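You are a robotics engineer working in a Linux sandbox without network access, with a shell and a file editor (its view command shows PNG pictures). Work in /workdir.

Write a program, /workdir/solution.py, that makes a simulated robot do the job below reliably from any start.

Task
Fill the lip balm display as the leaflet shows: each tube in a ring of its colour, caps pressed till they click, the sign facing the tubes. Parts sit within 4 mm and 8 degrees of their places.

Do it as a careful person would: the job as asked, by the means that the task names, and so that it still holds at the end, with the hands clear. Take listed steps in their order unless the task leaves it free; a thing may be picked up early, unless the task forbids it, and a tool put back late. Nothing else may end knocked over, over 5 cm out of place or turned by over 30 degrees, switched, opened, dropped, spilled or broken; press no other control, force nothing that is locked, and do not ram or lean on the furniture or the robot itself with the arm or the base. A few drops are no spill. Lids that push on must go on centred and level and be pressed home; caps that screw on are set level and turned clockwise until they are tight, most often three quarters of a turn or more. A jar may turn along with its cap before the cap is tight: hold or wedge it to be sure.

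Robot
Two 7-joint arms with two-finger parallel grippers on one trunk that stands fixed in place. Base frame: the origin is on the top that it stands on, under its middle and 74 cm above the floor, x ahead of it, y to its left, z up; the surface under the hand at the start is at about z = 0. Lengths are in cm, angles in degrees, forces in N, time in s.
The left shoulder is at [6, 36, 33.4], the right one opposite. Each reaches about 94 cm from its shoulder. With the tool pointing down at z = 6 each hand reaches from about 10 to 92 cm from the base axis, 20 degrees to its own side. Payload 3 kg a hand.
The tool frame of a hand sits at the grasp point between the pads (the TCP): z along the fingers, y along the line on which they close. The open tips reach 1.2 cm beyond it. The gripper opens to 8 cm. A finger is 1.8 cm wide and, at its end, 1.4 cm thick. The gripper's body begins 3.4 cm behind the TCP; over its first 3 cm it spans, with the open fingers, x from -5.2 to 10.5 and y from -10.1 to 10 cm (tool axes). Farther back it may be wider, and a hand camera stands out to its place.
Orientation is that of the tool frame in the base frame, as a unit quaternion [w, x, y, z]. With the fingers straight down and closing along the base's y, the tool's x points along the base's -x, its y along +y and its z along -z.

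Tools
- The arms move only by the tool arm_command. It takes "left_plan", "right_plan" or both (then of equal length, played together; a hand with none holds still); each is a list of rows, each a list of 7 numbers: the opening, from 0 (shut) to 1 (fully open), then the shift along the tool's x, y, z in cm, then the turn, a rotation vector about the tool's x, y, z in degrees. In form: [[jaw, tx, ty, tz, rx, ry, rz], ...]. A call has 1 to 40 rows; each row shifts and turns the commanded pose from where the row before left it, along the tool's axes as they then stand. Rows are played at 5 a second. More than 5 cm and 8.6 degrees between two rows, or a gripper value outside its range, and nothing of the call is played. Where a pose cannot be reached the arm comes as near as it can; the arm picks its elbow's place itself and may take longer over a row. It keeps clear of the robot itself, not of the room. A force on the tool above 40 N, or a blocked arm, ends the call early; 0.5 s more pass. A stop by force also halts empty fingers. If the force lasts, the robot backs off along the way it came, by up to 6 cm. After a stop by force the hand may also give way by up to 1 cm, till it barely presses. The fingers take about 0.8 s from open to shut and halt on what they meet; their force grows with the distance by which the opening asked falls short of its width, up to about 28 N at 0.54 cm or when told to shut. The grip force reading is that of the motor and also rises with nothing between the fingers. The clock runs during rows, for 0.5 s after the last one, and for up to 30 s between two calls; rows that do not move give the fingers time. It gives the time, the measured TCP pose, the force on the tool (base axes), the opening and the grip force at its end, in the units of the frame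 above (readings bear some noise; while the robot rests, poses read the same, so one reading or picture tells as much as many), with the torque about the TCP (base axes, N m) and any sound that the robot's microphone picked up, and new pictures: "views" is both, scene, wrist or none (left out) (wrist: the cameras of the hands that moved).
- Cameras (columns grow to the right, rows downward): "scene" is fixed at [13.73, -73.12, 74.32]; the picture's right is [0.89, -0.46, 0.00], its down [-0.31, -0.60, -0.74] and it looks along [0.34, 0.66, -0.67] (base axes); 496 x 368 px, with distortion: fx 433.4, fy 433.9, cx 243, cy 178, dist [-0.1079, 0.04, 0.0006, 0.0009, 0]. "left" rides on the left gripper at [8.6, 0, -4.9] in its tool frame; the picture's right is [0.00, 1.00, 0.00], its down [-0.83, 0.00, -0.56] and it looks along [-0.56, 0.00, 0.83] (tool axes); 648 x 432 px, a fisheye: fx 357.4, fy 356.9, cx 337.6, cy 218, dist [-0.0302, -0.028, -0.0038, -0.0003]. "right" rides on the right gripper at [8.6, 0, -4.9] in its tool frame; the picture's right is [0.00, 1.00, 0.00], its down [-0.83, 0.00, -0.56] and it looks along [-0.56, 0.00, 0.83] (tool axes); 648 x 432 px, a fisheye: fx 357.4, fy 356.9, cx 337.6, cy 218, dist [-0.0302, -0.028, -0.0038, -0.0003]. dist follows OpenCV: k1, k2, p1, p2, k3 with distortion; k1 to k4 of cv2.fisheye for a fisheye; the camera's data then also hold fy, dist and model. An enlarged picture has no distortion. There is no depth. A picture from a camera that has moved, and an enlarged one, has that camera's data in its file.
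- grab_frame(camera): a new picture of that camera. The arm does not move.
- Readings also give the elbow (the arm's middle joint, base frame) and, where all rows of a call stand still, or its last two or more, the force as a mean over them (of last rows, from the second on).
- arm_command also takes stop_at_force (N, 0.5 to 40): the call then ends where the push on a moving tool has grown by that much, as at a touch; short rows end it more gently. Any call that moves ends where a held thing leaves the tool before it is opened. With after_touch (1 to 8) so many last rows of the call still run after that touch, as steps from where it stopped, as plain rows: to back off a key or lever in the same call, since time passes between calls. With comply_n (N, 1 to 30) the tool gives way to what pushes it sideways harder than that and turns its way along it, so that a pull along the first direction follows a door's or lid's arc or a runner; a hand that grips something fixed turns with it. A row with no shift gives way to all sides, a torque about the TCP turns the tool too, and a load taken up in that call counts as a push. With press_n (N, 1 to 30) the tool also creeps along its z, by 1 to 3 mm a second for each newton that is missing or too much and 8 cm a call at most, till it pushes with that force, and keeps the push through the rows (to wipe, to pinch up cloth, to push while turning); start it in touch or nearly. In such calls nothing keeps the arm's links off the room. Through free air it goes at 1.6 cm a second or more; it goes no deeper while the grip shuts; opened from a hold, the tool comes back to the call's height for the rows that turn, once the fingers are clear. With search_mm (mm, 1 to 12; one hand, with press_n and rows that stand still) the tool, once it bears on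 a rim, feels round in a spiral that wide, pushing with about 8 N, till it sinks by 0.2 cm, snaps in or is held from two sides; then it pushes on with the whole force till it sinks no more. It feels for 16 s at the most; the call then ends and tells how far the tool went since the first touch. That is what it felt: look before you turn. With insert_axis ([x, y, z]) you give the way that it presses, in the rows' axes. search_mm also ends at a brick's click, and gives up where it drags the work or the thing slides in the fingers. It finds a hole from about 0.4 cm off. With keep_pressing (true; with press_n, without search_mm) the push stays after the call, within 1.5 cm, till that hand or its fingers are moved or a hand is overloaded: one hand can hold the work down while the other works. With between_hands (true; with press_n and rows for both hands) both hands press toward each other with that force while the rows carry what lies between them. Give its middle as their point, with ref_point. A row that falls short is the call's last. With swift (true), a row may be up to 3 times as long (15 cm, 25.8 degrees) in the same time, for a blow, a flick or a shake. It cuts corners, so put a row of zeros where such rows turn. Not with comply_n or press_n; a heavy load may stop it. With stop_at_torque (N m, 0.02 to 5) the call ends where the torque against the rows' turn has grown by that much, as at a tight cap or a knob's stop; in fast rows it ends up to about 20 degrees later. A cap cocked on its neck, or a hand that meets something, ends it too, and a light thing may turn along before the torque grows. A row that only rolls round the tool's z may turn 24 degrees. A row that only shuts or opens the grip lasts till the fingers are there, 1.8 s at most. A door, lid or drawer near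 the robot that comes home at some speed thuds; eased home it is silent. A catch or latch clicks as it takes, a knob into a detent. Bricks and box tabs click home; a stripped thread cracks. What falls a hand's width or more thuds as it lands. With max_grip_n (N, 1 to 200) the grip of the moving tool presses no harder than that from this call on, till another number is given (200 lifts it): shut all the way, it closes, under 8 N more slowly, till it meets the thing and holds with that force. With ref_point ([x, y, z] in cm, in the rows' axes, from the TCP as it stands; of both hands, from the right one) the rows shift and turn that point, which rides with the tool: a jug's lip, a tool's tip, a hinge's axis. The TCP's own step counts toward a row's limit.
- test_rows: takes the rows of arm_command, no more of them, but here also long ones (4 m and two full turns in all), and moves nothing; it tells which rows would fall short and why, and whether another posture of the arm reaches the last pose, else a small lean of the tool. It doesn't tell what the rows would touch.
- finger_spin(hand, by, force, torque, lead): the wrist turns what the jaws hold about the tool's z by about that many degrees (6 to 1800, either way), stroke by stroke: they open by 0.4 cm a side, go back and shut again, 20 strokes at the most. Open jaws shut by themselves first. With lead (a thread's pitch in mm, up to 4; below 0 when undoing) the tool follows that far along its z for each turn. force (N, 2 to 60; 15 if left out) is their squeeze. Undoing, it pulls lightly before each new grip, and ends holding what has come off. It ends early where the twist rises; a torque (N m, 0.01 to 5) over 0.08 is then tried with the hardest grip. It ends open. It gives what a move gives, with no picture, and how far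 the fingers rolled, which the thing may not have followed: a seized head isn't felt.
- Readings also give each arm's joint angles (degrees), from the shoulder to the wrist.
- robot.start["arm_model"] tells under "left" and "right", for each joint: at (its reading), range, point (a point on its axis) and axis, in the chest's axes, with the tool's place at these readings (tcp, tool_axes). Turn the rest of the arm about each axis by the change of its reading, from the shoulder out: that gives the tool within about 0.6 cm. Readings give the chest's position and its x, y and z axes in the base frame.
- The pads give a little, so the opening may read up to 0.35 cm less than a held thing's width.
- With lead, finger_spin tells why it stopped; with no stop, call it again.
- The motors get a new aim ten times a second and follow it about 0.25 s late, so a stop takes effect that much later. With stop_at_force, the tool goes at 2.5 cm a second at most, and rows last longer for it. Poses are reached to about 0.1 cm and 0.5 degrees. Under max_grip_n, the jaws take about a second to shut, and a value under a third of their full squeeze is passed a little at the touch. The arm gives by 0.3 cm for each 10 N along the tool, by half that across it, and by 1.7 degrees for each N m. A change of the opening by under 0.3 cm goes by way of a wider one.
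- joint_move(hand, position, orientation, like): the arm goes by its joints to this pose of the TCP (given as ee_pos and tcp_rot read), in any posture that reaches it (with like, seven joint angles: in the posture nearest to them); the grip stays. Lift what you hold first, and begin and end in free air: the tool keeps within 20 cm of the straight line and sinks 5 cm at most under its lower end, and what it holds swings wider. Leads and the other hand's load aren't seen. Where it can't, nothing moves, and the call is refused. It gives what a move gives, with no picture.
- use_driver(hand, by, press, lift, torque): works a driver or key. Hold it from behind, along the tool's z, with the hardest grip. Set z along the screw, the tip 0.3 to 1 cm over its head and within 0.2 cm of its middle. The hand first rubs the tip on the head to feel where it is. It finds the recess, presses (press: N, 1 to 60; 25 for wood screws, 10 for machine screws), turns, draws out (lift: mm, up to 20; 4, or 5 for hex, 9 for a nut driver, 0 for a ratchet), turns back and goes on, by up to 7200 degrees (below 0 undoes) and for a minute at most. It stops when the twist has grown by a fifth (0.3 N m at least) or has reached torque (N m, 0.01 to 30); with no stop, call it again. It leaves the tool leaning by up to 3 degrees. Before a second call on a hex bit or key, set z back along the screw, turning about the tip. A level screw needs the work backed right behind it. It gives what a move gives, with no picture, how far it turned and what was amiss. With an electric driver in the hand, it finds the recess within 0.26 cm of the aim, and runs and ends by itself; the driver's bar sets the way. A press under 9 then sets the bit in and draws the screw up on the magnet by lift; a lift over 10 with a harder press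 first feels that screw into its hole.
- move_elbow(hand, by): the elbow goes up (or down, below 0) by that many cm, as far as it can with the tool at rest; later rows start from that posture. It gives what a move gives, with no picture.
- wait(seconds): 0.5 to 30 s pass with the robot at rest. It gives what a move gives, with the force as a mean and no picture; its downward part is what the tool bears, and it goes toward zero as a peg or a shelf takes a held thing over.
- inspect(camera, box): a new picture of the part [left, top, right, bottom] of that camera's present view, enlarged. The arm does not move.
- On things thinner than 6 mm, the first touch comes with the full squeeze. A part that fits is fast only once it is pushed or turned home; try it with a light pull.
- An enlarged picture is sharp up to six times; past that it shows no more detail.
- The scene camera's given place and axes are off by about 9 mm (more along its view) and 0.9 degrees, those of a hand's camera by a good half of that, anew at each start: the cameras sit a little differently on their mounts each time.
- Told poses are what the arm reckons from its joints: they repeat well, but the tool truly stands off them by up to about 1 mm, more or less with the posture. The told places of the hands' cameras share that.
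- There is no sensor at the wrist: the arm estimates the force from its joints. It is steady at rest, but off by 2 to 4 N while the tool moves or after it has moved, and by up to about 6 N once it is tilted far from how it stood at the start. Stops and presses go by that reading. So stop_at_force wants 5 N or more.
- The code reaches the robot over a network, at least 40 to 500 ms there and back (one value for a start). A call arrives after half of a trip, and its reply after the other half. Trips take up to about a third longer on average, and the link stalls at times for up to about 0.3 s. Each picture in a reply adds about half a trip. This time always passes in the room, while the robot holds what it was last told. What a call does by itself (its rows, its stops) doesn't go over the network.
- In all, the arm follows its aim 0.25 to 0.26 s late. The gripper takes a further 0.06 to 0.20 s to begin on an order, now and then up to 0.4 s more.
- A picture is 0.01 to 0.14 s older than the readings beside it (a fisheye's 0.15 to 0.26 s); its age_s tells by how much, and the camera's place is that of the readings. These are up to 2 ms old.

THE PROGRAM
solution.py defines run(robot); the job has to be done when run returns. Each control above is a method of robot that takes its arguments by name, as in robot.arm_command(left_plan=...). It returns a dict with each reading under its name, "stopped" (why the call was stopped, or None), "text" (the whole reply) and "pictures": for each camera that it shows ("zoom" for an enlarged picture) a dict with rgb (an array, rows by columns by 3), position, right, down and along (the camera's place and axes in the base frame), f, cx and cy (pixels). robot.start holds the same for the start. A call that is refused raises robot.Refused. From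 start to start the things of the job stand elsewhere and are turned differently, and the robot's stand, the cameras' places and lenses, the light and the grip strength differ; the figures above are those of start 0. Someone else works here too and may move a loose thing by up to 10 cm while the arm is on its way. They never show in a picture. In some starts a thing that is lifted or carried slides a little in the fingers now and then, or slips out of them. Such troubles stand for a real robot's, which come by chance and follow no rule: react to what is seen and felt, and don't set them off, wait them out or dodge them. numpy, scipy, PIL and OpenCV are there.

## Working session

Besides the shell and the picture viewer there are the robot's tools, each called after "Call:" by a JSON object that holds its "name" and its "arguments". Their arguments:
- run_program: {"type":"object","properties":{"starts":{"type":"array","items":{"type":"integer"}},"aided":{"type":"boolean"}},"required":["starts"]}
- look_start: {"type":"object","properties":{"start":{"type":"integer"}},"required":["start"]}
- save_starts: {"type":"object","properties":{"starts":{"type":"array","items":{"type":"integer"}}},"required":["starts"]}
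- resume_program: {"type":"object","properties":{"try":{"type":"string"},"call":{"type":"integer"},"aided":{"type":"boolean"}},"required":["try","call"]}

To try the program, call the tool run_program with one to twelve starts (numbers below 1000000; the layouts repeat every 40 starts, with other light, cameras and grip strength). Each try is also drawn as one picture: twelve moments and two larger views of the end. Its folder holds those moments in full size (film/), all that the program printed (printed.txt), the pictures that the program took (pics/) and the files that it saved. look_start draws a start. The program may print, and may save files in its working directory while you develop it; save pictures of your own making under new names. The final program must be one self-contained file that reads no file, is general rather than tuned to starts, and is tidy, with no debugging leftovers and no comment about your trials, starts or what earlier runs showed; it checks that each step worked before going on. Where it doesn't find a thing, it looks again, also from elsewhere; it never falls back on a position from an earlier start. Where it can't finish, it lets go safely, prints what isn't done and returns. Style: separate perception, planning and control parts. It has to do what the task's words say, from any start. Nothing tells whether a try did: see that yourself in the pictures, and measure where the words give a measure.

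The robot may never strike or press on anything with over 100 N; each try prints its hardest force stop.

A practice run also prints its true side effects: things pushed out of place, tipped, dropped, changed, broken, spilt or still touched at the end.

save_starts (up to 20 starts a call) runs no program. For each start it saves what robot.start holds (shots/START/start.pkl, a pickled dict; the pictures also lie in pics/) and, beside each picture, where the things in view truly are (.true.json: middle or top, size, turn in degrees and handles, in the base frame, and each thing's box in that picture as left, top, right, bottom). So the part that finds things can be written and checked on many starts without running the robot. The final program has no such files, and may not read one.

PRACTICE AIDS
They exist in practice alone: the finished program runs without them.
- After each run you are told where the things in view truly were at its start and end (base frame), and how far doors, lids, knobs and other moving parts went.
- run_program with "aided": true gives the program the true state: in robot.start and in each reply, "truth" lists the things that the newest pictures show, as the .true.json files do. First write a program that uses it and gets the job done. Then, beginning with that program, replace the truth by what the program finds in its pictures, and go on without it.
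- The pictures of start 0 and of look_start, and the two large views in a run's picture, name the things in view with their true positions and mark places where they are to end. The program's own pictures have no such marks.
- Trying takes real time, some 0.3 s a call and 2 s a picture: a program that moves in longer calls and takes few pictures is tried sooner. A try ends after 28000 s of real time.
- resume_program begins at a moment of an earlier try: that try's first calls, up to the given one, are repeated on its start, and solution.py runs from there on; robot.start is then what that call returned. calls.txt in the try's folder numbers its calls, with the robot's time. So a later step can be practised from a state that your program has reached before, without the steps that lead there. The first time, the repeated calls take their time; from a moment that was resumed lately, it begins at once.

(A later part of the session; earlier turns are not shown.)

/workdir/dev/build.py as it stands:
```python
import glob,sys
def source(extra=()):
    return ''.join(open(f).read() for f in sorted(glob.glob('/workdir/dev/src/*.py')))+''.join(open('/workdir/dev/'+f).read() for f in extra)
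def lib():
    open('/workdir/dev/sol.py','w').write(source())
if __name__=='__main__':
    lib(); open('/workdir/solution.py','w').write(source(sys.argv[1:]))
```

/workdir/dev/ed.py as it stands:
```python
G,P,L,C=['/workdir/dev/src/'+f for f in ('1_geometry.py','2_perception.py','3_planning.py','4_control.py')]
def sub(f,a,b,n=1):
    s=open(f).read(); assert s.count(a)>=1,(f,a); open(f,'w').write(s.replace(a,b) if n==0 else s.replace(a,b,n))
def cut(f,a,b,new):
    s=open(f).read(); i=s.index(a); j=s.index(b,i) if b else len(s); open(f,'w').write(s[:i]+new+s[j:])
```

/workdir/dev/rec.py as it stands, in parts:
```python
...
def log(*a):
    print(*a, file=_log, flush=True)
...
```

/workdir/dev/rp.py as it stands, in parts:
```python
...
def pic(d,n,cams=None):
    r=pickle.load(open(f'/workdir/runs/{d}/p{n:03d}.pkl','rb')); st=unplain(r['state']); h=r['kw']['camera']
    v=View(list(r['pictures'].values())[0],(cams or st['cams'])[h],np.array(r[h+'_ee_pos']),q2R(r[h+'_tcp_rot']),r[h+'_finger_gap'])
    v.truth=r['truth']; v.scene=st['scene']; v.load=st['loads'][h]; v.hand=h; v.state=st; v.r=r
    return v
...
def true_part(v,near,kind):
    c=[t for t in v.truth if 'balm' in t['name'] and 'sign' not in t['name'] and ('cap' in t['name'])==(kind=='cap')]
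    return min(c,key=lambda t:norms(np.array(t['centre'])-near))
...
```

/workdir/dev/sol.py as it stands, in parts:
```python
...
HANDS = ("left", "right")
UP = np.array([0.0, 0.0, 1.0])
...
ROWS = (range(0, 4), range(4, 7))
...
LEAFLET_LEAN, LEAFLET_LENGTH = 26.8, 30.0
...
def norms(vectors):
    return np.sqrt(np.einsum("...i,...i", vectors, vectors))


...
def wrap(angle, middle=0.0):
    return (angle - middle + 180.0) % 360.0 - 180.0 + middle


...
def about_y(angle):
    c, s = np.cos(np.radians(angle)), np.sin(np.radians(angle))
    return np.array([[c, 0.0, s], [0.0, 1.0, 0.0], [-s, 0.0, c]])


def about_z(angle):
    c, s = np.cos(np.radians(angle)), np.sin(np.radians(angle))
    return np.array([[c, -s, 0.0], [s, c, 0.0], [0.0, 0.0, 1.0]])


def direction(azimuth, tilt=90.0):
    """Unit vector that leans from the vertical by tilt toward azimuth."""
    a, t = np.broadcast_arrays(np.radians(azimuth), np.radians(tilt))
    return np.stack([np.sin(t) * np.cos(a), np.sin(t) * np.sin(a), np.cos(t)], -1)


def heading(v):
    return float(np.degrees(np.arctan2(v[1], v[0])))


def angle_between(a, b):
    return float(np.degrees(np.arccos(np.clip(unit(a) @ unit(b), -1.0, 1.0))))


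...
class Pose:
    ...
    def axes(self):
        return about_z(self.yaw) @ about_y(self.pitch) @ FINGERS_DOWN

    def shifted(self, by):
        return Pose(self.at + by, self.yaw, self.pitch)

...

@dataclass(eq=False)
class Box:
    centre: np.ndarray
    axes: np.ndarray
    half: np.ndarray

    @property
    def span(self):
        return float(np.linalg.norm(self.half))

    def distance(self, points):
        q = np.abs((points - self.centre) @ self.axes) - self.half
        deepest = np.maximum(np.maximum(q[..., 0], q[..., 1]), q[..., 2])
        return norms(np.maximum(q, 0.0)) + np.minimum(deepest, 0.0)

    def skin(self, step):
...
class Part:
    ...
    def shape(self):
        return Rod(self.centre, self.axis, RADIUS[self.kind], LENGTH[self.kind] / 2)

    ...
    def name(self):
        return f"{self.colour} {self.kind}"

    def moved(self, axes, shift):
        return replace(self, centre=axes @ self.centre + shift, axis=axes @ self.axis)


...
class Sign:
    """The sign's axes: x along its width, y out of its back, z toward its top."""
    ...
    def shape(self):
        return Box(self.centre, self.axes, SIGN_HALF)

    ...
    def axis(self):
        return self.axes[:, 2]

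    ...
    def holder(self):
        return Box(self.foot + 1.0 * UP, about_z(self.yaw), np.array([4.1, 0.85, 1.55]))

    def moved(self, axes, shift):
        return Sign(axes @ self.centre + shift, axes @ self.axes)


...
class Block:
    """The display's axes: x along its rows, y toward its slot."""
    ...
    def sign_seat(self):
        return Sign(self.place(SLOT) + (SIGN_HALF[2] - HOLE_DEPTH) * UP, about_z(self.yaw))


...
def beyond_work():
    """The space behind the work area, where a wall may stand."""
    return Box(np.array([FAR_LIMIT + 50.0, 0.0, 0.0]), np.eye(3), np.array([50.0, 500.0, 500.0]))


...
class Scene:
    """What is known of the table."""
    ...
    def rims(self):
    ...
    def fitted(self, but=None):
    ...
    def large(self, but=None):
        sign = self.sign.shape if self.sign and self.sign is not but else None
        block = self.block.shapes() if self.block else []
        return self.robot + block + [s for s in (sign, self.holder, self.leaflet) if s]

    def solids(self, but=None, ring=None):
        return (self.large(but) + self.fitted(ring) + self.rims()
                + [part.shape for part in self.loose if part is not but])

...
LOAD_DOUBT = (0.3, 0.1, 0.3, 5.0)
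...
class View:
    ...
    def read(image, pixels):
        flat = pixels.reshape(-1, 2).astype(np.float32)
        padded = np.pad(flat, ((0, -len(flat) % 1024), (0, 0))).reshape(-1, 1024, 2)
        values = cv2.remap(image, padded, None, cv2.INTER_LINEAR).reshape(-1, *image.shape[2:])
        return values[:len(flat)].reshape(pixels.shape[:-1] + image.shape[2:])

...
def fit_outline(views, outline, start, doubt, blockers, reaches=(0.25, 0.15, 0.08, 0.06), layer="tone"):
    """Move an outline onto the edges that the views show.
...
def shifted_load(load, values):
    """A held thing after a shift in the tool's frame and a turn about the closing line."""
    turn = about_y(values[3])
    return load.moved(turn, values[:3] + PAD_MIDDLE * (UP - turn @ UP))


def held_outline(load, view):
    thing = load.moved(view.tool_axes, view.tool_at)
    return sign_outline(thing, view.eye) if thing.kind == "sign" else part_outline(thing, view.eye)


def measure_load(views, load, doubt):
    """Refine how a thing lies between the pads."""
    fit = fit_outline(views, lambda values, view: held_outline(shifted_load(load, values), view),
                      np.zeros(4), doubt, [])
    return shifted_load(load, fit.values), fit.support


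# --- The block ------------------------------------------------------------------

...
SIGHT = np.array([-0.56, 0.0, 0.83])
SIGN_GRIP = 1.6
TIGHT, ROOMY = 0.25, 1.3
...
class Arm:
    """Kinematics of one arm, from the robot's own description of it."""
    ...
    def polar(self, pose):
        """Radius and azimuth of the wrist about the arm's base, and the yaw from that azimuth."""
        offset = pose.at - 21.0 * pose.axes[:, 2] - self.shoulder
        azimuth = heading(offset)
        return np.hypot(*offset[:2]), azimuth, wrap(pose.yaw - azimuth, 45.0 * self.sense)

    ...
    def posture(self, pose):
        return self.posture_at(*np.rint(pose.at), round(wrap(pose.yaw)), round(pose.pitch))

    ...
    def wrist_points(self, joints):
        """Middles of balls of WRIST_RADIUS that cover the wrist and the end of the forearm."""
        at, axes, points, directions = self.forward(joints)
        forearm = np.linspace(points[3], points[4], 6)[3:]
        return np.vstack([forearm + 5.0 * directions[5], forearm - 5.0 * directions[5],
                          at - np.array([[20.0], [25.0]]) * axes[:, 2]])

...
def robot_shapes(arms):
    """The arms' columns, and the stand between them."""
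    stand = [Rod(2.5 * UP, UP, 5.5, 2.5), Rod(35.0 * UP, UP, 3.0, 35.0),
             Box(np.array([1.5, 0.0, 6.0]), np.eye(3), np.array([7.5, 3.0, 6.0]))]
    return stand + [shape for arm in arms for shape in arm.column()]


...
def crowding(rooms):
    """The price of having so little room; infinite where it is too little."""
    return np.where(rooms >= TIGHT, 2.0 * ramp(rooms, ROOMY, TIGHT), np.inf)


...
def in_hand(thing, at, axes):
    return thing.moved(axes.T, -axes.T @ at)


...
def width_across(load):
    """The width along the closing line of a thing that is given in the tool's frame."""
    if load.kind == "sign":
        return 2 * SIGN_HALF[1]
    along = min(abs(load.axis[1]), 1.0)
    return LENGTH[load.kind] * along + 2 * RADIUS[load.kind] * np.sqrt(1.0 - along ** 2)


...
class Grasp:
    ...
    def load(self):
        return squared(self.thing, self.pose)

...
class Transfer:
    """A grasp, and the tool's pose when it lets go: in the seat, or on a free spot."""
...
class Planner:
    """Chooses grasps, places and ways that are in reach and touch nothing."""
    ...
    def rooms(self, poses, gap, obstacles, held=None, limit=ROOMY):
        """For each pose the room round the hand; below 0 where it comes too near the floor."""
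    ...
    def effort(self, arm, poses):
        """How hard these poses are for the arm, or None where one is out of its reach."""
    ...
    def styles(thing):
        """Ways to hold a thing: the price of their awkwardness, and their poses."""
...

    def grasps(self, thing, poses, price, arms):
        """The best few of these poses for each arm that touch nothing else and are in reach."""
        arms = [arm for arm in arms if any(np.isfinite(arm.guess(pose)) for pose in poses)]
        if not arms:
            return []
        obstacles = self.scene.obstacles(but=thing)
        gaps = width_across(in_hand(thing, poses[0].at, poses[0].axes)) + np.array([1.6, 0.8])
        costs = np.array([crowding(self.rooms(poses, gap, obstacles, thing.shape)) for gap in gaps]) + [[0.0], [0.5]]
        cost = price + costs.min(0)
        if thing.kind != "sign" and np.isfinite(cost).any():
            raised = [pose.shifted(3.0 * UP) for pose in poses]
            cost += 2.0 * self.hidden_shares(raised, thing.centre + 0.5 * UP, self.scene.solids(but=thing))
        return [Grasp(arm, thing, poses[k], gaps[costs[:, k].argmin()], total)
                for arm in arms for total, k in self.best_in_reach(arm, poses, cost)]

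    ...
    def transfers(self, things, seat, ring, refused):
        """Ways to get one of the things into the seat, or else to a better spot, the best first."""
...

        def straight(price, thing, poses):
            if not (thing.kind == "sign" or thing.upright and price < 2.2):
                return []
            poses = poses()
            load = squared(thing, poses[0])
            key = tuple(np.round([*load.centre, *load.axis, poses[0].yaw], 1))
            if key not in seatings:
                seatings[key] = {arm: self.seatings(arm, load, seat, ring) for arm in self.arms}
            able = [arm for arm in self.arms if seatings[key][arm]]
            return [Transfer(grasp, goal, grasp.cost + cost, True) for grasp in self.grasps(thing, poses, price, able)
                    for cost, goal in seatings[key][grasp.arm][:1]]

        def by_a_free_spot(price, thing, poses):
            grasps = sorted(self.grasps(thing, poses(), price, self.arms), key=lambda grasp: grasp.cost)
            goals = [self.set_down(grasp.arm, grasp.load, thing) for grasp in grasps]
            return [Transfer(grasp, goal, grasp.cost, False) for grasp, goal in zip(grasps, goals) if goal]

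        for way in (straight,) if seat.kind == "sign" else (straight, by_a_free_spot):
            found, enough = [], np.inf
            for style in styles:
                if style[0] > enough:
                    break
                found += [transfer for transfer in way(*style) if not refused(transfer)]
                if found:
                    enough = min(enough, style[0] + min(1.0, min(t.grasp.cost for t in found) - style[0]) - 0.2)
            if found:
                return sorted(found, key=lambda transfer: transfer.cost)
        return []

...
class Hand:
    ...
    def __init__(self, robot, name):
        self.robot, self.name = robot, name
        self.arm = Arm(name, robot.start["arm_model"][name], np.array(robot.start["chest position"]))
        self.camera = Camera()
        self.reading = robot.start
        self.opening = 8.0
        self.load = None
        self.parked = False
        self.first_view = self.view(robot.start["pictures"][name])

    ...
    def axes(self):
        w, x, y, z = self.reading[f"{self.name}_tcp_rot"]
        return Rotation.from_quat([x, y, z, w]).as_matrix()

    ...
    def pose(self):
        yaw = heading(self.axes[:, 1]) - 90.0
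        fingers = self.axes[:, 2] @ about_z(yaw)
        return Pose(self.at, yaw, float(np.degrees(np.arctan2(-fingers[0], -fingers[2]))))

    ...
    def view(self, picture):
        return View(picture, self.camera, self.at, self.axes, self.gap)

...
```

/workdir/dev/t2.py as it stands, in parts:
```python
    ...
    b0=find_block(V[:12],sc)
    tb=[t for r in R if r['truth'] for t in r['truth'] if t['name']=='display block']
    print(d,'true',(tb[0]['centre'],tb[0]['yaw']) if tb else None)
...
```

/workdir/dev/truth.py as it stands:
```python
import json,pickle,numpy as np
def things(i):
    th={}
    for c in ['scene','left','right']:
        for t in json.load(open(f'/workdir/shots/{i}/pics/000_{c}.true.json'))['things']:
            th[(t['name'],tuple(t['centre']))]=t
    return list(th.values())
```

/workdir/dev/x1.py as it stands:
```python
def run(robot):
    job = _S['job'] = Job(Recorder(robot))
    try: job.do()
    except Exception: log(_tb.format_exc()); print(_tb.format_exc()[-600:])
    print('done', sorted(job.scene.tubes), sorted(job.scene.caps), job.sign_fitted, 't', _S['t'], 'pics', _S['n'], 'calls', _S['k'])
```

```bash
cd /workdir/dev; cat > t.py <<'E'
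from ed import *
sub(G,'''@dataclass(eq=False)
class Part:''','''@dataclass(eq=False)
class Yielding:
    """A light thing that may be brushed by so much."""
    shape: object
    leeway: float

    def __getattr__(self, name):
        return getattr(self.shape, name)

    def distance(self, points):
        return self.shape.distance(points) + self.leeway


@dataclass(eq=False)
class Part:''')
cut(G,'    def solids(self',None,'''    def small(self, but=None):
        return self.rims() + [part.shape for part in self.loose if part is not but]

    def solids(self, but=None, ring=None):
        return self.large(but) + self.fitted(ring) + self.small(but)

    def obstacles(self, but=None, ring=None, leeway=0.0):
        slight = self.small(but) + ([self.clutter] if self.clutter else [])
        return (self.large(but) + self.fitted(ring) + [beyond_work()]
                + [Yielding(shape, leeway) for shape in slight])
''')
sub(L,'SIGN_GRIP = 1.6','SIGN_GRIP = 2.7')
sub(L,'''    def grasps(self, thing, poses, price, arms):''','''    def grasps(self, thing, poses, price, arms, leeway):''')
sub(L,'''obstacles = self.scene.obstacles(but=thing)
        gaps = width_across(in_hand(thing, poses[0].at, poses[0].axes)) + np.array([1.6, 0.8])
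        costs = np.array([crowding(self.rooms(poses, gap, obstacles, thing.shape)) for gap in gaps]) + [[0.0], [0.5]]''',
'''obstacles = self.scene.obstacles(but=thing, leeway=leeway)
        gaps = width_across(in_hand(thing, poses[0].at, poses[0].axes)) + np.array([1.6, 0.6 if leeway else 0.8])
        costs = np.array([crowding(self.rooms(poses, gap, obstacles, thing.shape)) for gap in gaps]) + [[0.0], [0.5]]''')
sub(L,'def straight(price, thing, poses):','def straight(price, thing, poses, leeway):')
sub(L,'''            return [Transfer(grasp, goal, grasp.cost + cost, True) for grasp in self.grasps(thing, poses, price, able)
                    for cost''','''            return [Transfer(grasp, goal, grasp.cost + cost, True)
                    for grasp in self.grasps(thing, poses, price, able, leeway)
                    for cost''')
sub(L,'def by_a_free_spot(price, thing, poses):','def by_a_free_spot(price, thing, poses, leeway):')
sub(L,'self.grasps(thing, poses(), price, self.arms)','self.grasps(thing, poses(), price, self.arms, leeway)')
sub(L,'''for way in (straight,) if seat.kind == "sign" else (straight, by_a_free_spot):''','''for leeway, way in product((0.0, 0.25, 0.7), (straight,) if seat.kind == "sign" else (straight, by_a_free_spot)):''')
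sub(L,'way(*style) if','way(*style, leeway) if')
E
python t.py; cat > tplan.py <<'E'
import build; build.lib()
from sol import *
import pickle,time,sys
from truth import things
np.set_printoptions(precision=1, suppress=True, linewidth=200)
st=pickle.load(open('/workdir/shots/0/start.pkl','rb'))
arms=[Arm(h,st['arm_model'][h],np.array(st['chest position'])) for h in HANDS]
def scene(i):
    sc=Scene(robot_shapes(arms))
    for t in things(i):
        c=np.array(t['centre'],float); n=t['name']
        if n=='display block': sc.block=Block(c*[1,1,0],t['yaw'])
        elif 'sign' in n: sc.sign=Sign(c,about_z(t.get('yaw',-90))); sc.holder=sc.sign.holder()
        elif 'leaflet' in n: pass
        elif 'cap' in n: sc.loose.append(Part('cap','white',c,UP if t.get('tilt',0)<20 else direction({2:0,4:45,5:0,25:0}.get(i,0))))
        else: sc.loose.append(Part('tube',n.split()[0],c,UP))
    sc.colours='orange purple purple orange green orange green'.split()
    if sc.sign:
        ax=about_y(LEAFLET_LEAN); half=np.array([7,21.5,15.]); foot=np.array([54.35 if max(p.centre[0] for p in sc.loose if p.centre[1]<sc.sign.centre[1]-31)>47 or sc.sign.centre[0]>41 else 49.35,sc.sign.centre[1]-52,0])
        sc.leaflet=Box(foot+ax@(half*[1,0,1]),ax,half)
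        sc.trays=[Box((sc.sign.centre-7*sc.sign.axes[:,1])*[1,1,0],sc.sign.axes,np.array([10.,10.9,.5]))]
    return sc
LOG=[];NP={}
def do(i):
    sc=scene(i); pl=Planner(arms,sc); out=[]; t0=time.time()
    for row in ROWS:
        for kind in ('tube','cap'):
            for ring in row:
                seat=sc.block.seat(ring,kind,'')
                for n in range(3):
                    c=[p for p in sc.loose if p.kind==kind and (kind=='cap' or p.colour==sc.colours[ring])]
                    if not c: out.append('?'); break
                    tr=pl.transfers(c,seat,ring,lambda t:False)
                    if not tr: out.append(f'FAIL{kind}{ring}{[p.centre for p in c]}'); sc.loose.remove(c[0]); break
                    g=tr[0].grasp; pose=tr[0].goal; sc.loose.remove(g.thing); LOG.append((i,g.arm.name,g.pose.at,g.pose.yaw,g.pose.pitch,g.gap))
                    tight='T' if g.gap<2.3 else ''
                    if tr[0].seats: out.append(f'{g.arm.name[0]}{tr[0].cost:.0f}{tight}'); NP[g.pose.pitch]=NP.get(g.pose.pitch,0)+1; break
                    q=g.load.moved(pose.axes,pose.at)
                    if q.axis[2]>.9: q=replace(q,axis=UP)
                    sc.loose.append(q); out.append(f'[{kind[0]}{ring}{tight} {g.arm.name[0]}{g.thing.centre[:2]}p{g.pose.pitch:.0f}>{pose.pitch:.0f} c{g.cost:.1f}]')
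                (sc.tubes if kind=='tube' else sc.caps).add(ring)
    if sc.sign:
        tr=pl.transfers([sc.sign],sc.block.sign_seat(),None,lambda t:False)
        out.append(f'S{tr[0].grasp.arm.name[0]}{tr[0].grasp.pose.pitch:.0f}c{tr[0].cost:.1f}' if tr else 'SIGNFAIL')
    out=[o for o in out if len(o)>2 or o[-1] in '56789']; print(i,' '.join(out),f'{time.time()-t0:.0f}s',flush=True)
if __name__=='__main__':
    for i in sys.argv[1:]: do(int(i))
    print(NP)
E
python build.py rec.py x1.py; export OMP_NUM_THREADS=1; (python tplan.py $(seq 0 19) > a.txt 2>&1 &  sleep 2; python tplan.py $(seq 20 39) > b.txt 2>&1; wait); cat a.txt b.txt
```

```text
0 [c6 l[45.1 25.5]p-35>-35 c5.1] Sr0c1.1 6s
1 [t6 r[ 24.2 -41.3]p40>40 c3.7] Sr0c1.2 8s
2 [c6 l[34.1  5.9]p0>0 c3.9] [c6 r[48. -2.]p35>35 c0.9] [c6 r[48. -2.]p45>-33 c0.0] Sl0c2.7 5s
3 r6 Sl0c2.6 7s
4 l6 [c6 l[18.6 32.6]p50>0 c8.1] [c6 r[22.  2.]p-33>45 c1.0] Sl0c1.7 9s
5 [c5 r[50. 23.]p0>0 c2.8] [c5 l[22.  0.]p45>-33 c1.3] [c6 r[41.8 37.1]p-35>-35 c7.8] Sl0c1.2 10s
6 Sl0c2.4 3s
7 [t5 r[ 21.2 -34.7]p50>50 c5.2] [t6 r[ 21.7 -39.1]p40>40 c4.0] r5 Sl0c1.8 11s
8 [t4 r[ 41.  -48.5]p0>0 c0.7] r6 [t6 l[ 21.  -35.7]p-40>-40 c4.4] r5 Sl0c1.2 8s
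9 [t5 l[ 20.6 -34.5]p-40>-40 c4.2] [t6 l[ 32. -35.]p-10>-10 c2.3] [t6 l[ 40. -20.]p0>0 c0.1] [t6 l[ 40. -20.]p0>0 c0.1] l5 Sr0c1.8 6s
10 r6 [c6 l[18.  36.2]p50>50 c9.9] Sl10c4.8 8s
11 r6 Sl0c2.6 2s
12 [t5 r[ 18.9 -44.8]p40>40 c4.0] [c5 r[17.4 26.9]p40>40 c4.5] [c6 l[29.  34.9]p50>50 c6.5] Sr0c1.4 11s
13 l5 [c5 r[16.  31.3]p50>50 c7.7] [c6T r[34.9 34.9]p55>55 c8.6] Sl0c2.3 16s
14 Sl0c3.4 3s
15 l5 r5 r7 Sl0c1.2 7s
16 Sl0c1.8 5s
17 [t6 r[ 21.2 -37.9]p50>50 c4.4] r6 [c6 r[17.1 32.6]p50>50 c7.1] Sr0c1.4 10s
18 r5 Sr0c1.0 5s
19 l5 [c6 l[18.6 37.9]p50>50 c6.4] Sl0c1.6 5s
{0.0: 209, -20.0: 14, -10.0: 25, 10.0: 9, 20.0: 7, 30.0: 8, -30.0: 2}
20 [t5 l[ 15.6 -26.2]p-40>-40 c4.2] [c6 l[25.9 36.2]p30>30 c5.7] Sr0c1.2 9s
21 [t6 r[ 23.2 -34.7]p40>40 c3.9] r5 r6 Sl0c2.7 8s
22 Sr0c0.9 8s
23 r5 [t6 r[ 20.9 -37.7]p50>50 c4.5] Sl0c1.1 7s
24 l5 r5 l5 FAILcap5[array([33.4, 34. ,  1.6])] Sr0c1.8 17s
25 l5 l5 r6 [c6 r[23.1 20.5]p45>-33 c3.5] Sr0c1.1 6s
26 r5 r6 [c5 l[46.2 17.2]p-35>-35 c5.0] [c6 l[46.2 25.3]p-35>-35 c4.8] Sr0c2.2 11s
27 r5 l5 [c6 l[14.2 25.2]p50>50 c4.6] Sl0c1.3 6s
28 Sr0c1.5 3s
29 [c6 l[21.8 32.1]p40>40 c4.0] Sr0c0.7 6s
30 l5 [c6 l[20.6 42.4]p40>40 c4.3] Sl0c1.6 4s
31 r5 Sr0c1.3 8s
32 [t6 r[ 22.9 -36.2]p40>40 c3.9] r6 Sr0c0.7 6s
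33 [t6 l[ 17.1 -28.2]p-40>-40 c4.2] r5 [c6 l[21.7 35.7]p40>40 c4.0] Sr0c1.0 7s
34 Sl0c2.5 4s
35 [t6 r[ 21.9 -34.8]p40>40 c4.0] Sl0c1.1 9s
36 [c6 l[29.  40.2]p40>40 c5.5] Sl0c2.5 7s
37 [t5 r[ 21.7 -34.5]p40>40 c4.0] Sl0c1.4 7s
38 [t2 r[ 16.7 -30.5]p55>55 c5.1] l5 r5 [c6 l[20.7 34.5]p50>50 c7.1] Sr0c1.5 9s
39 l5 r5 l5 Sl0c1.2 8s
{0.0: 205, -10.0: 24, 30.0: 11, -30.0: 8, -20.0: 14, 10.0: 5, 20.0: 8}
```

```bash
cd /workdir/dev; cat > t.py <<'E'
from tplan import *
for i,at in ((24,(33.4,34)),(13,(34.9,34.9))):
    sc=scene(i); pl=Planner(arms,sc); print(i,sc.sign.centre,sc.sign.yaw,sc.block,[p.centre for p in sc.loose if p.kind=='cap'])
    th=min(sc.loose,key=lambda p:norms(p.centre[:2]-at)); sc.loose=[th]
    for price,poses in list(pl.styles(th))[::6]:
        poses=poses(); r=pl.rooms(poses,2.44,sc.obstacles(but=th),th.shape)
        print(poses[0].pitch,[int(p.yaw) for p,q in zip(poses,r) if q>.25],[[int(p.yaw) for p,q in zip(poses,r) if q>.25 and pl.effort(a,[p,p.shifted(8*UP)]) is not None] for a in pl.arms])
sc=scene(9); pl=Planner(arms,sc); sc.tubes={0,1,2,3,4,5}; sc.caps={0,1,2,3}; sc.loose=[]
for kind in ('tube','cap'):
  seat=sc.block.seat(6,kind,''); print(seat.centre)
  for price,poses in list(pl.styles(seat))[::3]:
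    poses=poses(); r=pl.rooms(poses,2.2,sc.obstacles(ring=6))
    print(round(price,1),poses[0].pitch,poses[0].at[2].round(1),[int(p.yaw) for p,q in zip(poses,r) if q>.25],[[int(p.yaw) for p,q in zip(poses,r) if q>.25 and pl.effort(a,[p,p.shifted(8*UP)]) is not None] for a in pl.arms])
E
OMP_NUM_THREADS=1 python t.py
```

```text
24 [37.9 32.2  6.5] -93.0 Block(origin=array([34.1,  7.2,  0. ]), yaw=-133.0) [array([23.7, 28.4,  1.6]), array([12.3, 10.1,  1.1]), array([33.4, 34. ,  1.6]), array([19.9, -7.8,  1.1]), array([26.4, 45.9,  1.1]), array([45.5, 38.7,  1.1])]
0.0 [] [[], []]
10.0 [] [[], []]
-10.0 [] [[], []]
20.0 [] [[], []]
-20.0 [0, 10, 330, 340, 350] [[], []]
30.0 [] [[], []]
-30.0 [0, 10, 20, 320, 330, 340, 350] [[], []]
-35.0 [] [[], []]
40.0 [] [[], []]
-40.0 [] [[], []]
50.0 [130, 140, 150, 160, 190, 200, 210] [[], []]
55.0 [] [[], []]
13 [38.5 35.3  6.5] -86.0 Block(origin=array([28.8, -4.4,  0. ]), yaw=-1.0) [array([20.1,  7.6,  1.1]), array([34.3, 21.4,  1.1]), array([34.2, 42.6,  1.6]), array([30.1, 16.6,  1.1]), array([16. , 31.3,  1.1]), array([34.9, 34.9,  1.6]), array([45.4, 17. ,  1.1])]
0.0 [] [[], []]
10.0 [] [[], []]
-10.0 [] [[], []]
20.0 [] [[], []]
-20.0 [] [[], []]
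30.0 [] [[], []]
-30.0 [0, 10, 20, 340, 350] [[], []]
-35.0 [] [[], []]
40.0 [] [[], []]
-40.0 [] [[], []]
50.0 [160, 170, 180, 190, 200, 210] [[], []]
55.0 [] [[], []]
[12.7  1.   4.2]
0.0 0.0 5.4 [] [[], []]
0.6 0.0 5.8 [] [[], []]
1.2 0.0 4.4 [] [[], []]
0.7 10.0 5.4 [] [[], []]
1.3 10.0 5.8 [] [[], []]
1.9 10.0 4.4 [] [[], []]
0.7 -10.0 5.4 [] [[], []]
1.3 -10.0 5.8 [] [[], []]
1.9 -10.0 4.4 [] [[], []]
1.3 20.0 5.4 [] [[], []]
1.9 20.0 5.8 [] [[], []]
2.5 20.0 4.4 [] [[], []]
1.3 -20.0 5.4 [] [[], []]
1.9 -20.0 5.8 [] [[], []]
2.5 -20.0 4.4 [] [[], []]
2.0 30.0 5.4 [] [[], []]
2.6 30.0 5.8 [] [[], []]
3.2 30.0 4.4 [] [[], []]
2.0 -30.0 5.4 [] [[], []]
2.6 -30.0 5.8 [] [[], []]
3.2 -30.0 4.4 [] [[], []]
2.3 -35.0 5.3 [] [[], []]
2.9 -35.0 5.8 [] [[], []]
3.5 -35.0 4.3 [] [[], []]
2.7 40.0 5.3 [] [[], []]
3.3 40.0 5.8 [] [[], []]
3.9 40.0 4.3 [] [[], []]
2.7 -40.0 5.3 [] [[], []]
3.3 -40.0 5.8 [] [[], []]
3.9 -40.0 4.3 [] [[], []]
3.3 50.0 5.3 [] [[], []]
3.9 50.0 5.7 [] [[], []]
4.5 50.0 4.3 [] [[], []]
3.7 55.0 5.3 [] [[], []]
4.3 55.0 5.7 [] [[], []]
4.9 55.0 4.3 [] [[], []]
[12.7  1.   6.9]
0.0 0.0 7.5 [] [[], []]
0.6 0.0 8.2 [170, 180, 190, 200] [[170, 180, 190, 200], []]
0.7 10.0 7.5 [30, 340] [[], []]
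1.3 10.0 8.1 [30, 340] [[], []]
0.7 -10.0 7.5 [160, 170, 180, 190, 200, 210] [[], []]
1.3 -10.0 8.1 [160, 170, 180, 190, 200, 210] [[], []]
1.3 20.0 7.6 [30, 40] [[30, 40], [30, 40]]
1.9 20.0 8.1 [0, 10, 20, 30, 40, 330, 340, 350] [[0, 10, 20, 30, 40, 330, 340, 350], [0, 10, 20, 30, 40, 330, 340, 350]]
1.3 -20.0 7.6 [150, 160, 170, 180] [[150, 160, 170, 180], [150, 160, 170, 180]]
1.9 -20.0 8.1 [150, 160, 170, 180] [[150, 160, 170, 180], [150, 160, 170, 180]]
2.0 30.0 7.6 [] [[], []]
2.6 30.0 8.1 [30, 40, 50] [[30, 40, 50], [30, 40, 50]]
2.0 -30.0 7.6 [150, 160] [[150, 160], [150, 160]]
2.6 -30.0 8.1 [140, 150, 160, 170, 180] [[140, 150, 160, 170, 180], [140, 150, 160, 170, 180]]
2.3 -35.0 7.6 [] [[], []]
2.9 -35.0 8.1 [150] [[150], [150]]
2.7 40.0 7.6 [] [[], []]
3.3 40.0 8.1 [60] [[60], [60]]
2.7 -40.0 7.6 [] [[], []]
3.3 -40.0 8.1 [] [[], []]
3.3 50.0 7.6 [] [[], []]
3.9 50.0 8.0 [] [[], []]
3.7 55.0 7.6 [] [[], []]
4.3 55.0 8.0 [] [[], []]
```

View /workdir/shots/24/pics/000_left.png

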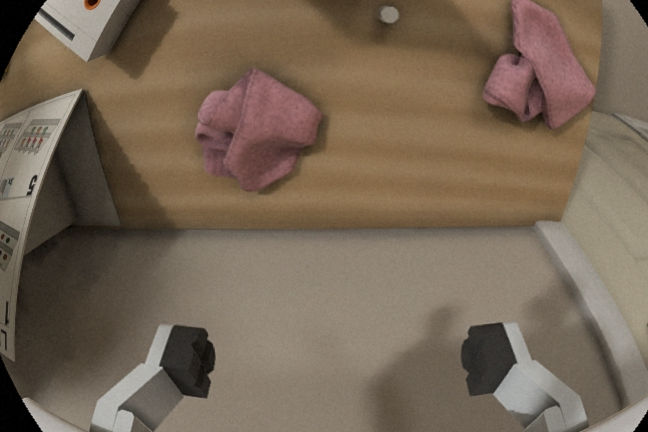

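```bash
cd /workdir/dev; cat > t.py <<'E'
from tplan import *
for i,at in ((24,(33.4,34)),(13,(34.9,34.9))):
    sc=scene(i); pl=Planner(arms,sc); th=min(sc.loose,key=lambda p:norms(p.centre[:2]-at)); sc.loose=[th]
    for price,poses in list(pl.styles(th)):
        poses=poses(); r=pl.rooms(poses,2.44,sc.obstacles(but=th),th.shape); a=arms[1]
        for p in [p for p,q in zip(poses,r) if q>.25][::3]:
            j=a.posture(p); s=''
            if j is not None:
                w=a.wrist_points(j); s=(j.round(),[round(x.distance(w).min(),1) for x in sc.large()],norms(w-arms[0].shoulder).min().round(1))
            if abs(p.pitch)<25 or p.pitch==50 and price<4: print(i,round(price,1),p.pitch,p.yaw,np.round(a.polar(p)),s)
print(arms[0].limits)
E
OMP_NUM_THREADS=1 python t.py
```

```text
24 3.5 -10.0 0.0 [ 74.  72. -72.] (array([ 71.,  59.,  -1.,  74., -12.,  44.,  79.]), [np.float64(29.9), np.float64(19.8), np.float64(22.4), np.float64(11.6), np.float64(10.8), np.float64(43.1), np.float64(41.1), np.float64(21.5), np.float64(21.0), np.float64(11.5), np.float64(20.2), np.float64(33.4)], np.float64(23.0))
24 4.1 -10.0 0.0 [ 74.  72. -72.] (array([ 71.,  58.,  -1.,  75., -12.,  45.,  79.]), [np.float64(30.6), np.float64(19.7), np.float64(23.0), np.float64(11.5), np.float64(10.4), np.float64(43.0), np.float64(41.0), np.float64(22.4), np.float64(22.0), np.float64(12.4), np.float64(21.1), np.float64(33.8)], np.float64(22.5))
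24 1.3 -20.0 0.0 [ 73.  74. -74.] (array([ 73.,  59.,  -2.,  76., -26.,  42.,  91.]), [np.float64(28.1), np.float64(18.2), np.float64(20.5), np.float64(10.6), np.float64(8.6), np.float64(41.8), np.float64(39.8), np.float64(22.8), np.float64(21.9), np.float64(12.6), np.float64(20.9), np.float64(35.4)], np.float64(20.2))
24 1.3 -20.0 340.0 [ 75.  74. -94.] (array([ 74.,  63.,  -2.,  67., -23.,  54., 107.]), [np.float64(28.4), np.float64(19.2), np.float64(21.2), np.float64(9.2), np.float64(9.0), np.float64(43.7), np.float64(41.7), np.float64(24.5), np.float64(23.4), np.float64(13.4), np.float64(20.7), np.float64(36.6)], np.float64(20.6))
24 4.1 -20.0 0.0 [ 73.  74. -74.] (array([ 73.,  60.,  -2.,  75., -26.,  42.,  90.]), [np.float64(28.3), np.float64(18.8), np.float64(20.7), np.float64(11.5), np.float64(9.6), np.float64(42.0), np.float64(40.0), np.float64(22.4), np.float64(21.6), np.float64(12.1), np.float64(20.4), np.float64(34.7)], np.float64(21.1))
24 4.1 -20.0 350.0 [ 74.  74. -84.] (array([ 73.,  61.,  -2.,  71., -25.,  48.,  99.]), [np.float64(28.4), np.float64(19.2), np.float64(21.0), np.float64(10.6), np.float64(9.6), np.float64(42.9), np.float64(40.9), np.float64(23.3), np.float64(22.4), np.float64(12.6), np.float64(20.3), np.float64(35.4)], np.float64(21.1))
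24 4.1 -20.0 0.0 [ 73.  74. -74.] (array([ 73.,  59.,  -2.,  76., -26.,  42.,  91.]), [np.float64(28.1), np.float64(18.2), np.float64(20.5), np.float64(10.6), np.float64(8.6), np.float64(41.8), np.float64(39.8), np.float64(22.8), np.float64(21.9), np.float64(12.6), np.float64(20.9), np.float64(35.4)], np.float64(20.2))
24 4.1 -20.0 330.0 [  77.   74. -104.] (array([ 74.,  65.,  -1.,  62., -21.,  60., 115.]), [np.float64(28.6), np.float64(20.0), np.float64(21.6), np.float64(8.6), np.float64(8.4), np.float64(44.7), np.float64(42.7), np.float64(25.2), np.float64(24.0), np.float64(13.6), np.float64(20.5), np.float64(36.9)], np.float64(20.6))
24 1.9 -20.0 0.0 [ 73.  74. -74.] (array([ 73.,  58.,  -2.,  77., -26.,  42.,  91.]), [np.float64(28.7), np.float64(18.1), np.float64(21.2), np.float64(10.6), np.float64(8.6), np.float64(41.8), np.float64(39.8), np.float64(23.6), np.float64(22.8), np.float64(13.4), np.float64(21.7), np.float64(35.8)], np.float64(19.8))
24 1.9 -20.0 340.0 [ 75.  74. -94.] (array([ 74.,  61.,  -2.,  68., -23.,  54., 107.]), [np.float64(29.1), np.float64(19.2), np.float64(21.8), np.float64(9.1), np.float64(8.5), np.float64(43.6), np.float64(41.6), np.float64(25.3), np.float64(24.3), np.float64(14.3), np.float64(21.6), np.float64(37.0)], np.float64(20.2))
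24 4.7 -20.0 0.0 [ 73.  74. -74.] (array([ 73.,  58.,  -2.,  75., -26.,  43.,  90.]), [np.float64(28.9), np.float64(18.7), np.float64(21.3), np.float64(11.5), np.float64(9.6), np.float64(42.0), np.float64(40.0), np.float64(23.2), np.float64(22.6), np.float64(13.0), np.float64(21.2), np.float64(35.1)], np.float64(20.7))
24 4.7 -20.0 350.0 [ 74.  74. -84.] (array([ 73.,  60.,  -2.,  71., -25.,  48.,  98.]), [np.float64(29.1), np.float64(19.2), np.float64(21.6), np.float64(10.6), np.float64(9.6), np.float64(42.9), np.float64(40.9), np.float64(24.1), np.float64(23.3), np.float64(13.5), np.float64(21.2), np.float64(35.8)], np.float64(20.8))
24 4.7 -20.0 0.0 [ 73.  74. -74.] (array([ 73.,  58.,  -2.,  77., -26.,  42.,  91.]), [np.float64(28.7), np.float64(18.1), np.float64(21.2), np.float64(10.6), np.float64(8.6), np.float64(41.8), np.float64(39.8), np.float64(23.6), np.float64(22.8), np.float64(13.4), np.float64(21.7), np.float64(35.8)], np.float64(19.8))
24 4.7 -20.0 330.0 [  77.   74. -104.] (array([ 74.,  64.,  -1.,  62., -21.,  60., 115.]), [np.float64(29.3), np.float64(19.9), np.float64(22.2), np.float64(8.6), np.float64(7.8), np.float64(44.6), np.float64(42.6), np.float64(26.0), np.float64(24.9), np.float64(14.3), np.float64(21.4), np.float64(37.3)], np.float64(20.0))
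24 3.3 50.0 130.0 [84. 78. 52.] 
24 3.3 50.0 160.0 [77. 81. 79.] (array([ 81.,  73.,  -3.,  53., -49.,  73., -57.]), [np.float64(22.4), np.float64(16.9), np.float64(16.5), np.float64(2.0), np.float64(7.5), np.float64(44.0), np.float64(42.2), np.float64(26.7), np.float64(24.5), np.float64(18.5), np.float64(22.3), np.float64(43.4)], np.float64(18.3))
24 3.3 50.0 210.0 [ 63.  78. 132.] (array([ 79.,  56., -10.,  86., -90.,  25., -53.]), [np.float64(25.9), np.float64(18.2), np.float64(18.4), np.float64(7.6), np.float64(10.0), np.float64(37.0), np.float64(35.0), np.float64(17.0), np.float64(15.3), np.float64(14.7), np.float64(20.6), np.float64(33.2)], np.float64(21.8))
24 3.9 50.0 130.0 [84. 78. 52.] 
24 3.9 50.0 160.0 [77. 81. 79.] (array([ 81.,  71.,  -3.,  55., -49.,  73., -57.]), [np.float64(23.1), np.float64(16.8), np.float64(17.1), np.float64(2.0), np.float64(7.0), np.float64(44.0), np.float64(42.1), np.float64(27.4), np.float64(25.2), np.float64(19.1), np.float64(22.8), np.float64(43.8)], np.float64(17.5))
24 3.9 50.0 210.0 [ 63.  78. 132.] (array([ 79.,  55., -10.,  87., -90.,  25., -54.]), [np.float64(26.4), np.float64(18.1), np.float64(19.0), np.float64(7.6), np.float64(9.2), np.float64(36.8), np.float64(34.8), np.float64(17.6), np.float64(16.1), np.float64(15.3), np.float64(21.2), np.float64(33.6)], np.float64(21.2))
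13 4.1 -20.0 0.0 [ 74.  73. -73.] (array([ 73.,  61.,  -2.,  71., -25.,  44.,  90.]), [np.float64(28.1), np.float64(19.2), np.float64(20.7), np.float64(10.9), np.float64(9.5), np.float64(42.8), np.float64(40.8), np.float64(25.5), np.float64(31.4), np.float64(13.1), np.float64(20.6), np.float64(33.6)], np.float64(21.0))
13 4.7 -20.0 0.0 [ 74.  73. -73.] (array([ 73.,  60.,  -2.,  72., -25.,  44.,  89.]), [np.float64(28.8), np.float64(19.1), np.float64(21.3), np.float64(10.8), np.float64(9.5), np.float64(42.7), np.float64(40.7), np.float64(26.3), np.float64(32.1), np.float64(13.9), np.float64(21.5), np.float64(34.0)], np.float64(20.7))
13 3.3 50.0 160.0 [78. 80. 80.] (array([ 80.,  78.,  -3.,  43., -48.,  75., -61.]), [np.float64(22.1), np.float64(18.2), np.float64(16.5), np.float64(3.7), np.float64(8.6), np.float64(44.9), np.float64(43.4), np.float64(21.6), np.float64(28.8), np.float64(17.5), np.float64(20.5), np.float64(40.6)], np.float64(19.6))
13 3.3 50.0 190.0 [ 69.  79. 111.] (array([ 78.,  61.,  -6.,  76., -69.,  43., -60.]), [np.float64(24.2), np.float64(16.9), np.float64(16.5), np.float64(3.0), np.float64(8.4), np.float64(39.4), np.float64(37.5), np.float64(20.5), np.float64(26.9), np.float64(16.1), np.float64(21.4), np.float64(36.5)], np.float64(18.9))
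13 3.9 50.0 150.0 [80. 79. 71.] 
13 3.9 50.0 180.0 [ 72.  80. 100.] (array([ 79.,  63.,  -4.,  71., -62.,  52., -60.]), [np.float64(24.1), np.float64(16.6), np.float64(16.8), np.float64(1.9), np.float64(7.3), np.float64(40.9), np.float64(38.9), np.float64(22.3), np.float64(28.3), np.float64(17.4), np.float64(22.1), np.float64(39.7)], np.float64(17.4))
13 3.9 50.0 210.0 [ 64.  77. 133.] (array([ 77.,  57., -10.,  83., -87.,  24., -57.]), [np.float64(27.2), np.float64(19.5), np.float64(19.3), np.float64(8.3), np.float64(9.7), np.float64(37.8), np.float64(35.8), np.float64(19.8), np.float64(26.5), np.float64(14.9), np.float64(21.0), np.float64(31.0)], np.float64(21.7))
[[-164.  164.]
 [ -99.   99.]
 [-164.  164.]
 [   6.  174.]
 [-164.  164.]
 [ -33.  179.]
 [-209.  119.]]
```

```bash
cd /workdir/dev; cat > t.py <<'E'
from ed import *
cut(P,'def measure_load(','# --- The block','''def measure_load(view, load):
    """How a thing lies between the pads, where it may have slid down or swung."""
    down = -view.tool_axes[2] * [1.0, 0.0, 1.0]
    centred = np.array([0.0, -load.centre[1], 0.0, 0.0])
    best = (-1.0, load, 0.0)
    for slide, swing in product((0.0, 0.5, 1.0, 1.5, 2.0, -0.5), (0.0, 8.0, -8.0)):
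        fit = fit_outline([view], lambda values, _: held_outline(shifted_load(load, values), view),
                          centred + [*slide * down, swing], LOAD_DOUBT, [])
        merit = fit.support - 0.04 * norms(fit.values[:3]) - 0.003 * abs(fit.values[3])
        if merit > best[0]:
            best = (merit, shifted_load(load, fit.values), fit.support)
    return best[1:]


''')
E
python t.py; cat > tload.py <<'E'
from rp import *
rng=np.random.default_rng(0)
res={}
for d in sys.argv[1:]:
    Ls=open(f'/workdir/runs/{d}/log.txt').read().split('\n')
    for a,b in zip(Ls,Ls[1:]):
        m=re.match(r'  #\d+ p(\d+) (\[?)',a)
        if m and b.startswith('    measure_load'):
            v=pic(d,int(m[1])); t0=time.time(); l,s=measure_load(v,v.load); dt=time.time()-t0
            c=l.moved(v.tool_axes,v.tool_at).centre
            t=true_part(v,c,l.kind) if l.kind!='sign' else [t for t in v.truth if 'sign' in t['name']][0]
            down=-v.tool_axes[2]*[1,0,1]; sl=rng.uniform(0,1.7); sw=rng.uniform(-12,12)
            l2,s2=measure_load(v,shifted_load(l,np.array([*(-sl*down),sw])))
            e=(c-t['centre']); dd=l2.foot-l.foot
            res.setdefault((l.kind,m[2]),[]).append([*(e@about_z(heading(v.tool_axes[:,0]))),s,wrap(angle_between(v.tool_axes@l.axis,UP)-t['tilt']),norms(dd),dt])
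            if norms(dd)>.2 or norms(e)>.35 or s<.6: print(d,m[1],l.kind,m[2],'err',e,round(s,2),'perturbed',round(sl,1),round(sw),dd,round(s2,2))
for k,r in res.items(): print(k,len(r),np.mean(r,0),np.std(r,0))
E
export OMP_NUM_THREADS=1; python build.py rec.py x1.py; (python tload.py 013_start41 013_start40 >a.txt 2>&1 & sleep 1; python tload.py 013_start43 013_start46 > b.txt 2>&1; wait); cat a.txt b.txt
```

```text
013_start41 027 tube  err [-0.22  0.01 -0.16] 0.96 perturbed 1.4 10 [ 0.31  0.02 -1.09] 0.93
013_start41 032 tube  err [-0.22 -0.07 -0.05] 0.92 perturbed 0.9 10 [-0.17  0.   -0.81] 1.0
013_start41 033 tube [ err [-0.25 -0.06 -0.15] 0.77 perturbed 1.4 -12 [-0.1   0.01 -0.97] 0.8
013_start41 072 tube  err [-0.1  -0.06 -0.06] 0.97 perturbed 0.2 5 [ 0.12  0.   -0.93] 1.0
013_start41 073 tube [ err [-0.06 -0.01 -0.02] 0.84 perturbed 0.9 -5 [ 0.06  0.01 -0.96] 0.97
013_start41 077 tube  err [-0.2  -0.11 -0.18] 0.91 perturbed 0.8 9 [ 0.19  0.   -1.02] 0.93
013_start41 078 tube [ err [-0.11 -0.07 -0.11] 0.98 perturbed 1.6 -3 [ 0.09 -0.   -0.98] 1.0
013_start41 108 sign  err [ 0.01 -0.07  0.04] 0.89 perturbed 0.4 -11 [-0.04  0.01  0.33] 0.88
013_start41 109 sign  err [-0.09 -0.08 -0.27] 0.84 perturbed 0.7 -7 [-1.57  0.   -0.35] 0.84
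013_start40 022 tube  err [-0.13 -0.22  0.18] 0.69 perturbed 0.2 2 [-0.24  0.    0.23] 0.72
013_start40 023 tube [ err [-0.13 -0.1  -0.11] 0.93 perturbed 0.5 4 [-0.33 -0.01 -0.15] 0.96
013_start40 027 tube  err [0.07 0.02 0.4 ] 0.71 perturbed 0.3 11 [ 0.2  -0.   -0.21] 0.71
013_start40 032 tube  err [-0.14  0.21  0.06] 0.89 perturbed 1.1 10 [ 0.2   0.01 -0.09] 0.87
013_start40 033 tube [ err [-0.1   0.15  0.11] 0.95 perturbed 0.7 11 [-0.37  0.   -0.89] 0.97
013_start40 037 tube  err [-0.11 -0.1   0.03] 0.7 perturbed 0.8 -2 [ 0.43 -0.01 -1.33] 0.76
013_start40 062 tube  err [-0.04  0.08 -0.01] 0.74 perturbed 1.7 11 [ 0.51 -0.02 -1.53] 0.67
013_start40 063 tube [ err [ 0.05  0.05 -0.01] 0.99 perturbed 0.3 11 [ 0.27  0.   -0.26] 0.72
013_start40 067 tube  err [-0.22 -0.01  0.08] 0.89 perturbed 1.5 8 [ 0.03 -0.   -1.42] 0.92
013_start40 068 tube [ err [-0.12 -0.02  0.06] 0.87 perturbed 0.8 -6 [-0.08  0.   -1.25] 0.92
013_start40 069 tube [ err [-0.08  0.08  0.12] 0.86 perturbed 1.4 10 [ 0.01  0.   -1.  ] 1.0
013_start40 073 tube  err [-0.34 -0.   -0.12] 0.87 perturbed 0.5 1 [-0.04 -0.    0.04] 0.88
013_start40 074 tube [ err [-0.16  0.04 -0.01] 0.85 perturbed 0.8 10 [ 0.13  0.01 -1.15] 1.0
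('tube', '') 14 [-0.16  0.07 -0.02  0.84  2.08  0.67  0.31] [0.09 0.05 0.16 0.09 2.18 0.56 0.04]
('tube', '[') 17 [-0.08  0.05 -0.02  0.9  -0.36  0.49  0.31] [0.08 0.04 0.09 0.06 1.76 0.48 0.04]
('cap', '') 13 [-0.01  0.07 -0.06  0.89  0.85  0.04  0.26] [0.07 0.03 0.1  0.04 0.68 0.03 0.04]
('cap', '[') 13 [-0.05  0.07 -0.05  0.93 -0.55  0.02  0.25] [0.05 0.03 0.07 0.06 0.38 0.01 0.04]
('sign', '') 2 [-0.02 -0.09 -0.11  0.86  0.21  0.97  0.49] [0.05 0.02 0.16 0.02 0.92 0.64 0.01]
013_start43 032 tube  err [-0.04  0.04  0.02] 0.7 perturbed 0.9 10 [ 0.54  0.02 -1.41] 0.67
013_start43 077 tube  err [ 0.1  -0.1  -0.14] 0.74 perturbed 1.0 -4 [-0.05  0.01 -1.33] 0.75
013_start43 088 cap [ err [0.03 0.08 0.07] 0.83 perturbed 0.4 3 [ 0.28 -0.   -0.03] 0.79
013_start46 027 tube  err [0.02 0.06 0.11] 0.77 perturbed 1.5 -11 [-0.45  0.01 -1.58] 0.67
013_start46 063 tube [ err [-0.04 -0.11  0.11] 0.88 perturbed 0.9 7 [ 0.32 -0.01 -1.15] 0.83
013_start46 067 tube  err [ 0.28 -0.05  0.55] 0.71 perturbed 0.7 6 [ 0.32 -0.03  0.48] 0.8
013_start46 093 sign  err [-0.12  0.15  0.29] 0.7 perturbed 0.8 10 [-0.22  0.02  0.22] 0.67
013_start46 094 sign  err [-0.16  0.14  0.93] 0.66 perturbed 0.1 6 [ 0.   -0.   -0.02] 0.65
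013_start46 095 sign  err [-0.16  0.2   1.05] 0.54 perturbed 1.0 -11 [-0.37 -0.   -0.2 ] 0.56
013_start46 096 sign  err [-0.02 -0.2   0.13] 0.56 perturbed 1.2 -12 [-2.71 -0.06 -2.16] 0.52
013_start46 097 sign  err [0.19 0.14 1.99] 0.37 perturbed 1.3 0 [ 0.06 -0.03 -0.27] 0.39
013_start46 098 sign  err [-0.    0.47  1.52] 0.41 perturbed 1.6 -10 [-0.15  0.1  -1.52] 0.38
013_start46 099 sign  err [0.18 0.17 2.35] 0.4 perturbed 1.4 -10 [-0.25 -0.11 -0.83] 0.39
013_start46 100 sign  err [-0.09  0.31  1.21] 0.45 perturbed 0.6 -2 [-0.5  -0.05 -0.57] 0.5
013_start46 101 sign  err [-0.16 -0.09  1.8 ] 0.5 perturbed 1.6 1 [ 0.7  -0.06  0.03] 0.58
013_start46 102 sign  err [-0.15  0.2   1.35] 0.6 perturbed 0.4 -6 [-0.23 -0.03 -0.48] 0.64
013_start46 103 sign  err [0.16 0.16 2.4 ] 0.41 perturbed 1.5 -7 [-0.15 -0.03 -1.54] 0.38
013_start46 104 sign  err [0.14 0.14 2.42] 0.42 perturbed 0.2 -5 [-0.02  0.02  0.13] 0.43
013_start46 105 sign  err [0.08 0.1  2.43] 0.43 perturbed 1.0 1 [-0.18 -0.22  1.1 ] 0.55
013_start46 106 sign  err [-0.09  0.23  1.42] 0.46 perturbed 1.4 1 [-0.24 -0.01 -0.33] 0.45
013_start46 107 sign  err [-0.11  0.15  1.66] 0.6 perturbed 0.5 -2 [0.29 0.01 0.16] 0.63
013_start46 108 sign  err [0.07 0.16 2.6 ] 0.41 perturbed 1.4 3 [ 0.13  0.02 -1.92] 0.38
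('tube', '') 14 [-0.04  0.04  0.06  0.78  1.21  0.39  0.33] [0.1  0.03 0.16 0.06 0.9  0.6  0.08]
('tube', '[') 14 [ 0.01  0.02  0.06  0.9  -0.8   0.12  0.33] [0.04 0.05 0.04 0.04 0.92 0.3  0.07]
('cap', '') 12 [ 0.02  0.02 -0.01  0.91  0.57  0.03  0.29] [0.05 0.03 0.07 0.06 0.68 0.03 0.06]
('cap', '[') 12 [-0.01  0.01 -0.01  0.94 -0.45  0.05  0.3 ] [0.03 0.04 0.06 0.05 0.29 0.08 0.06]
('sign', '') 17 [ 0.14  0.02  1.49  0.51 -0.02  0.85  0.4 ] [0.15 0.13 0.83 0.11 1.4  0.85 0.04]
```

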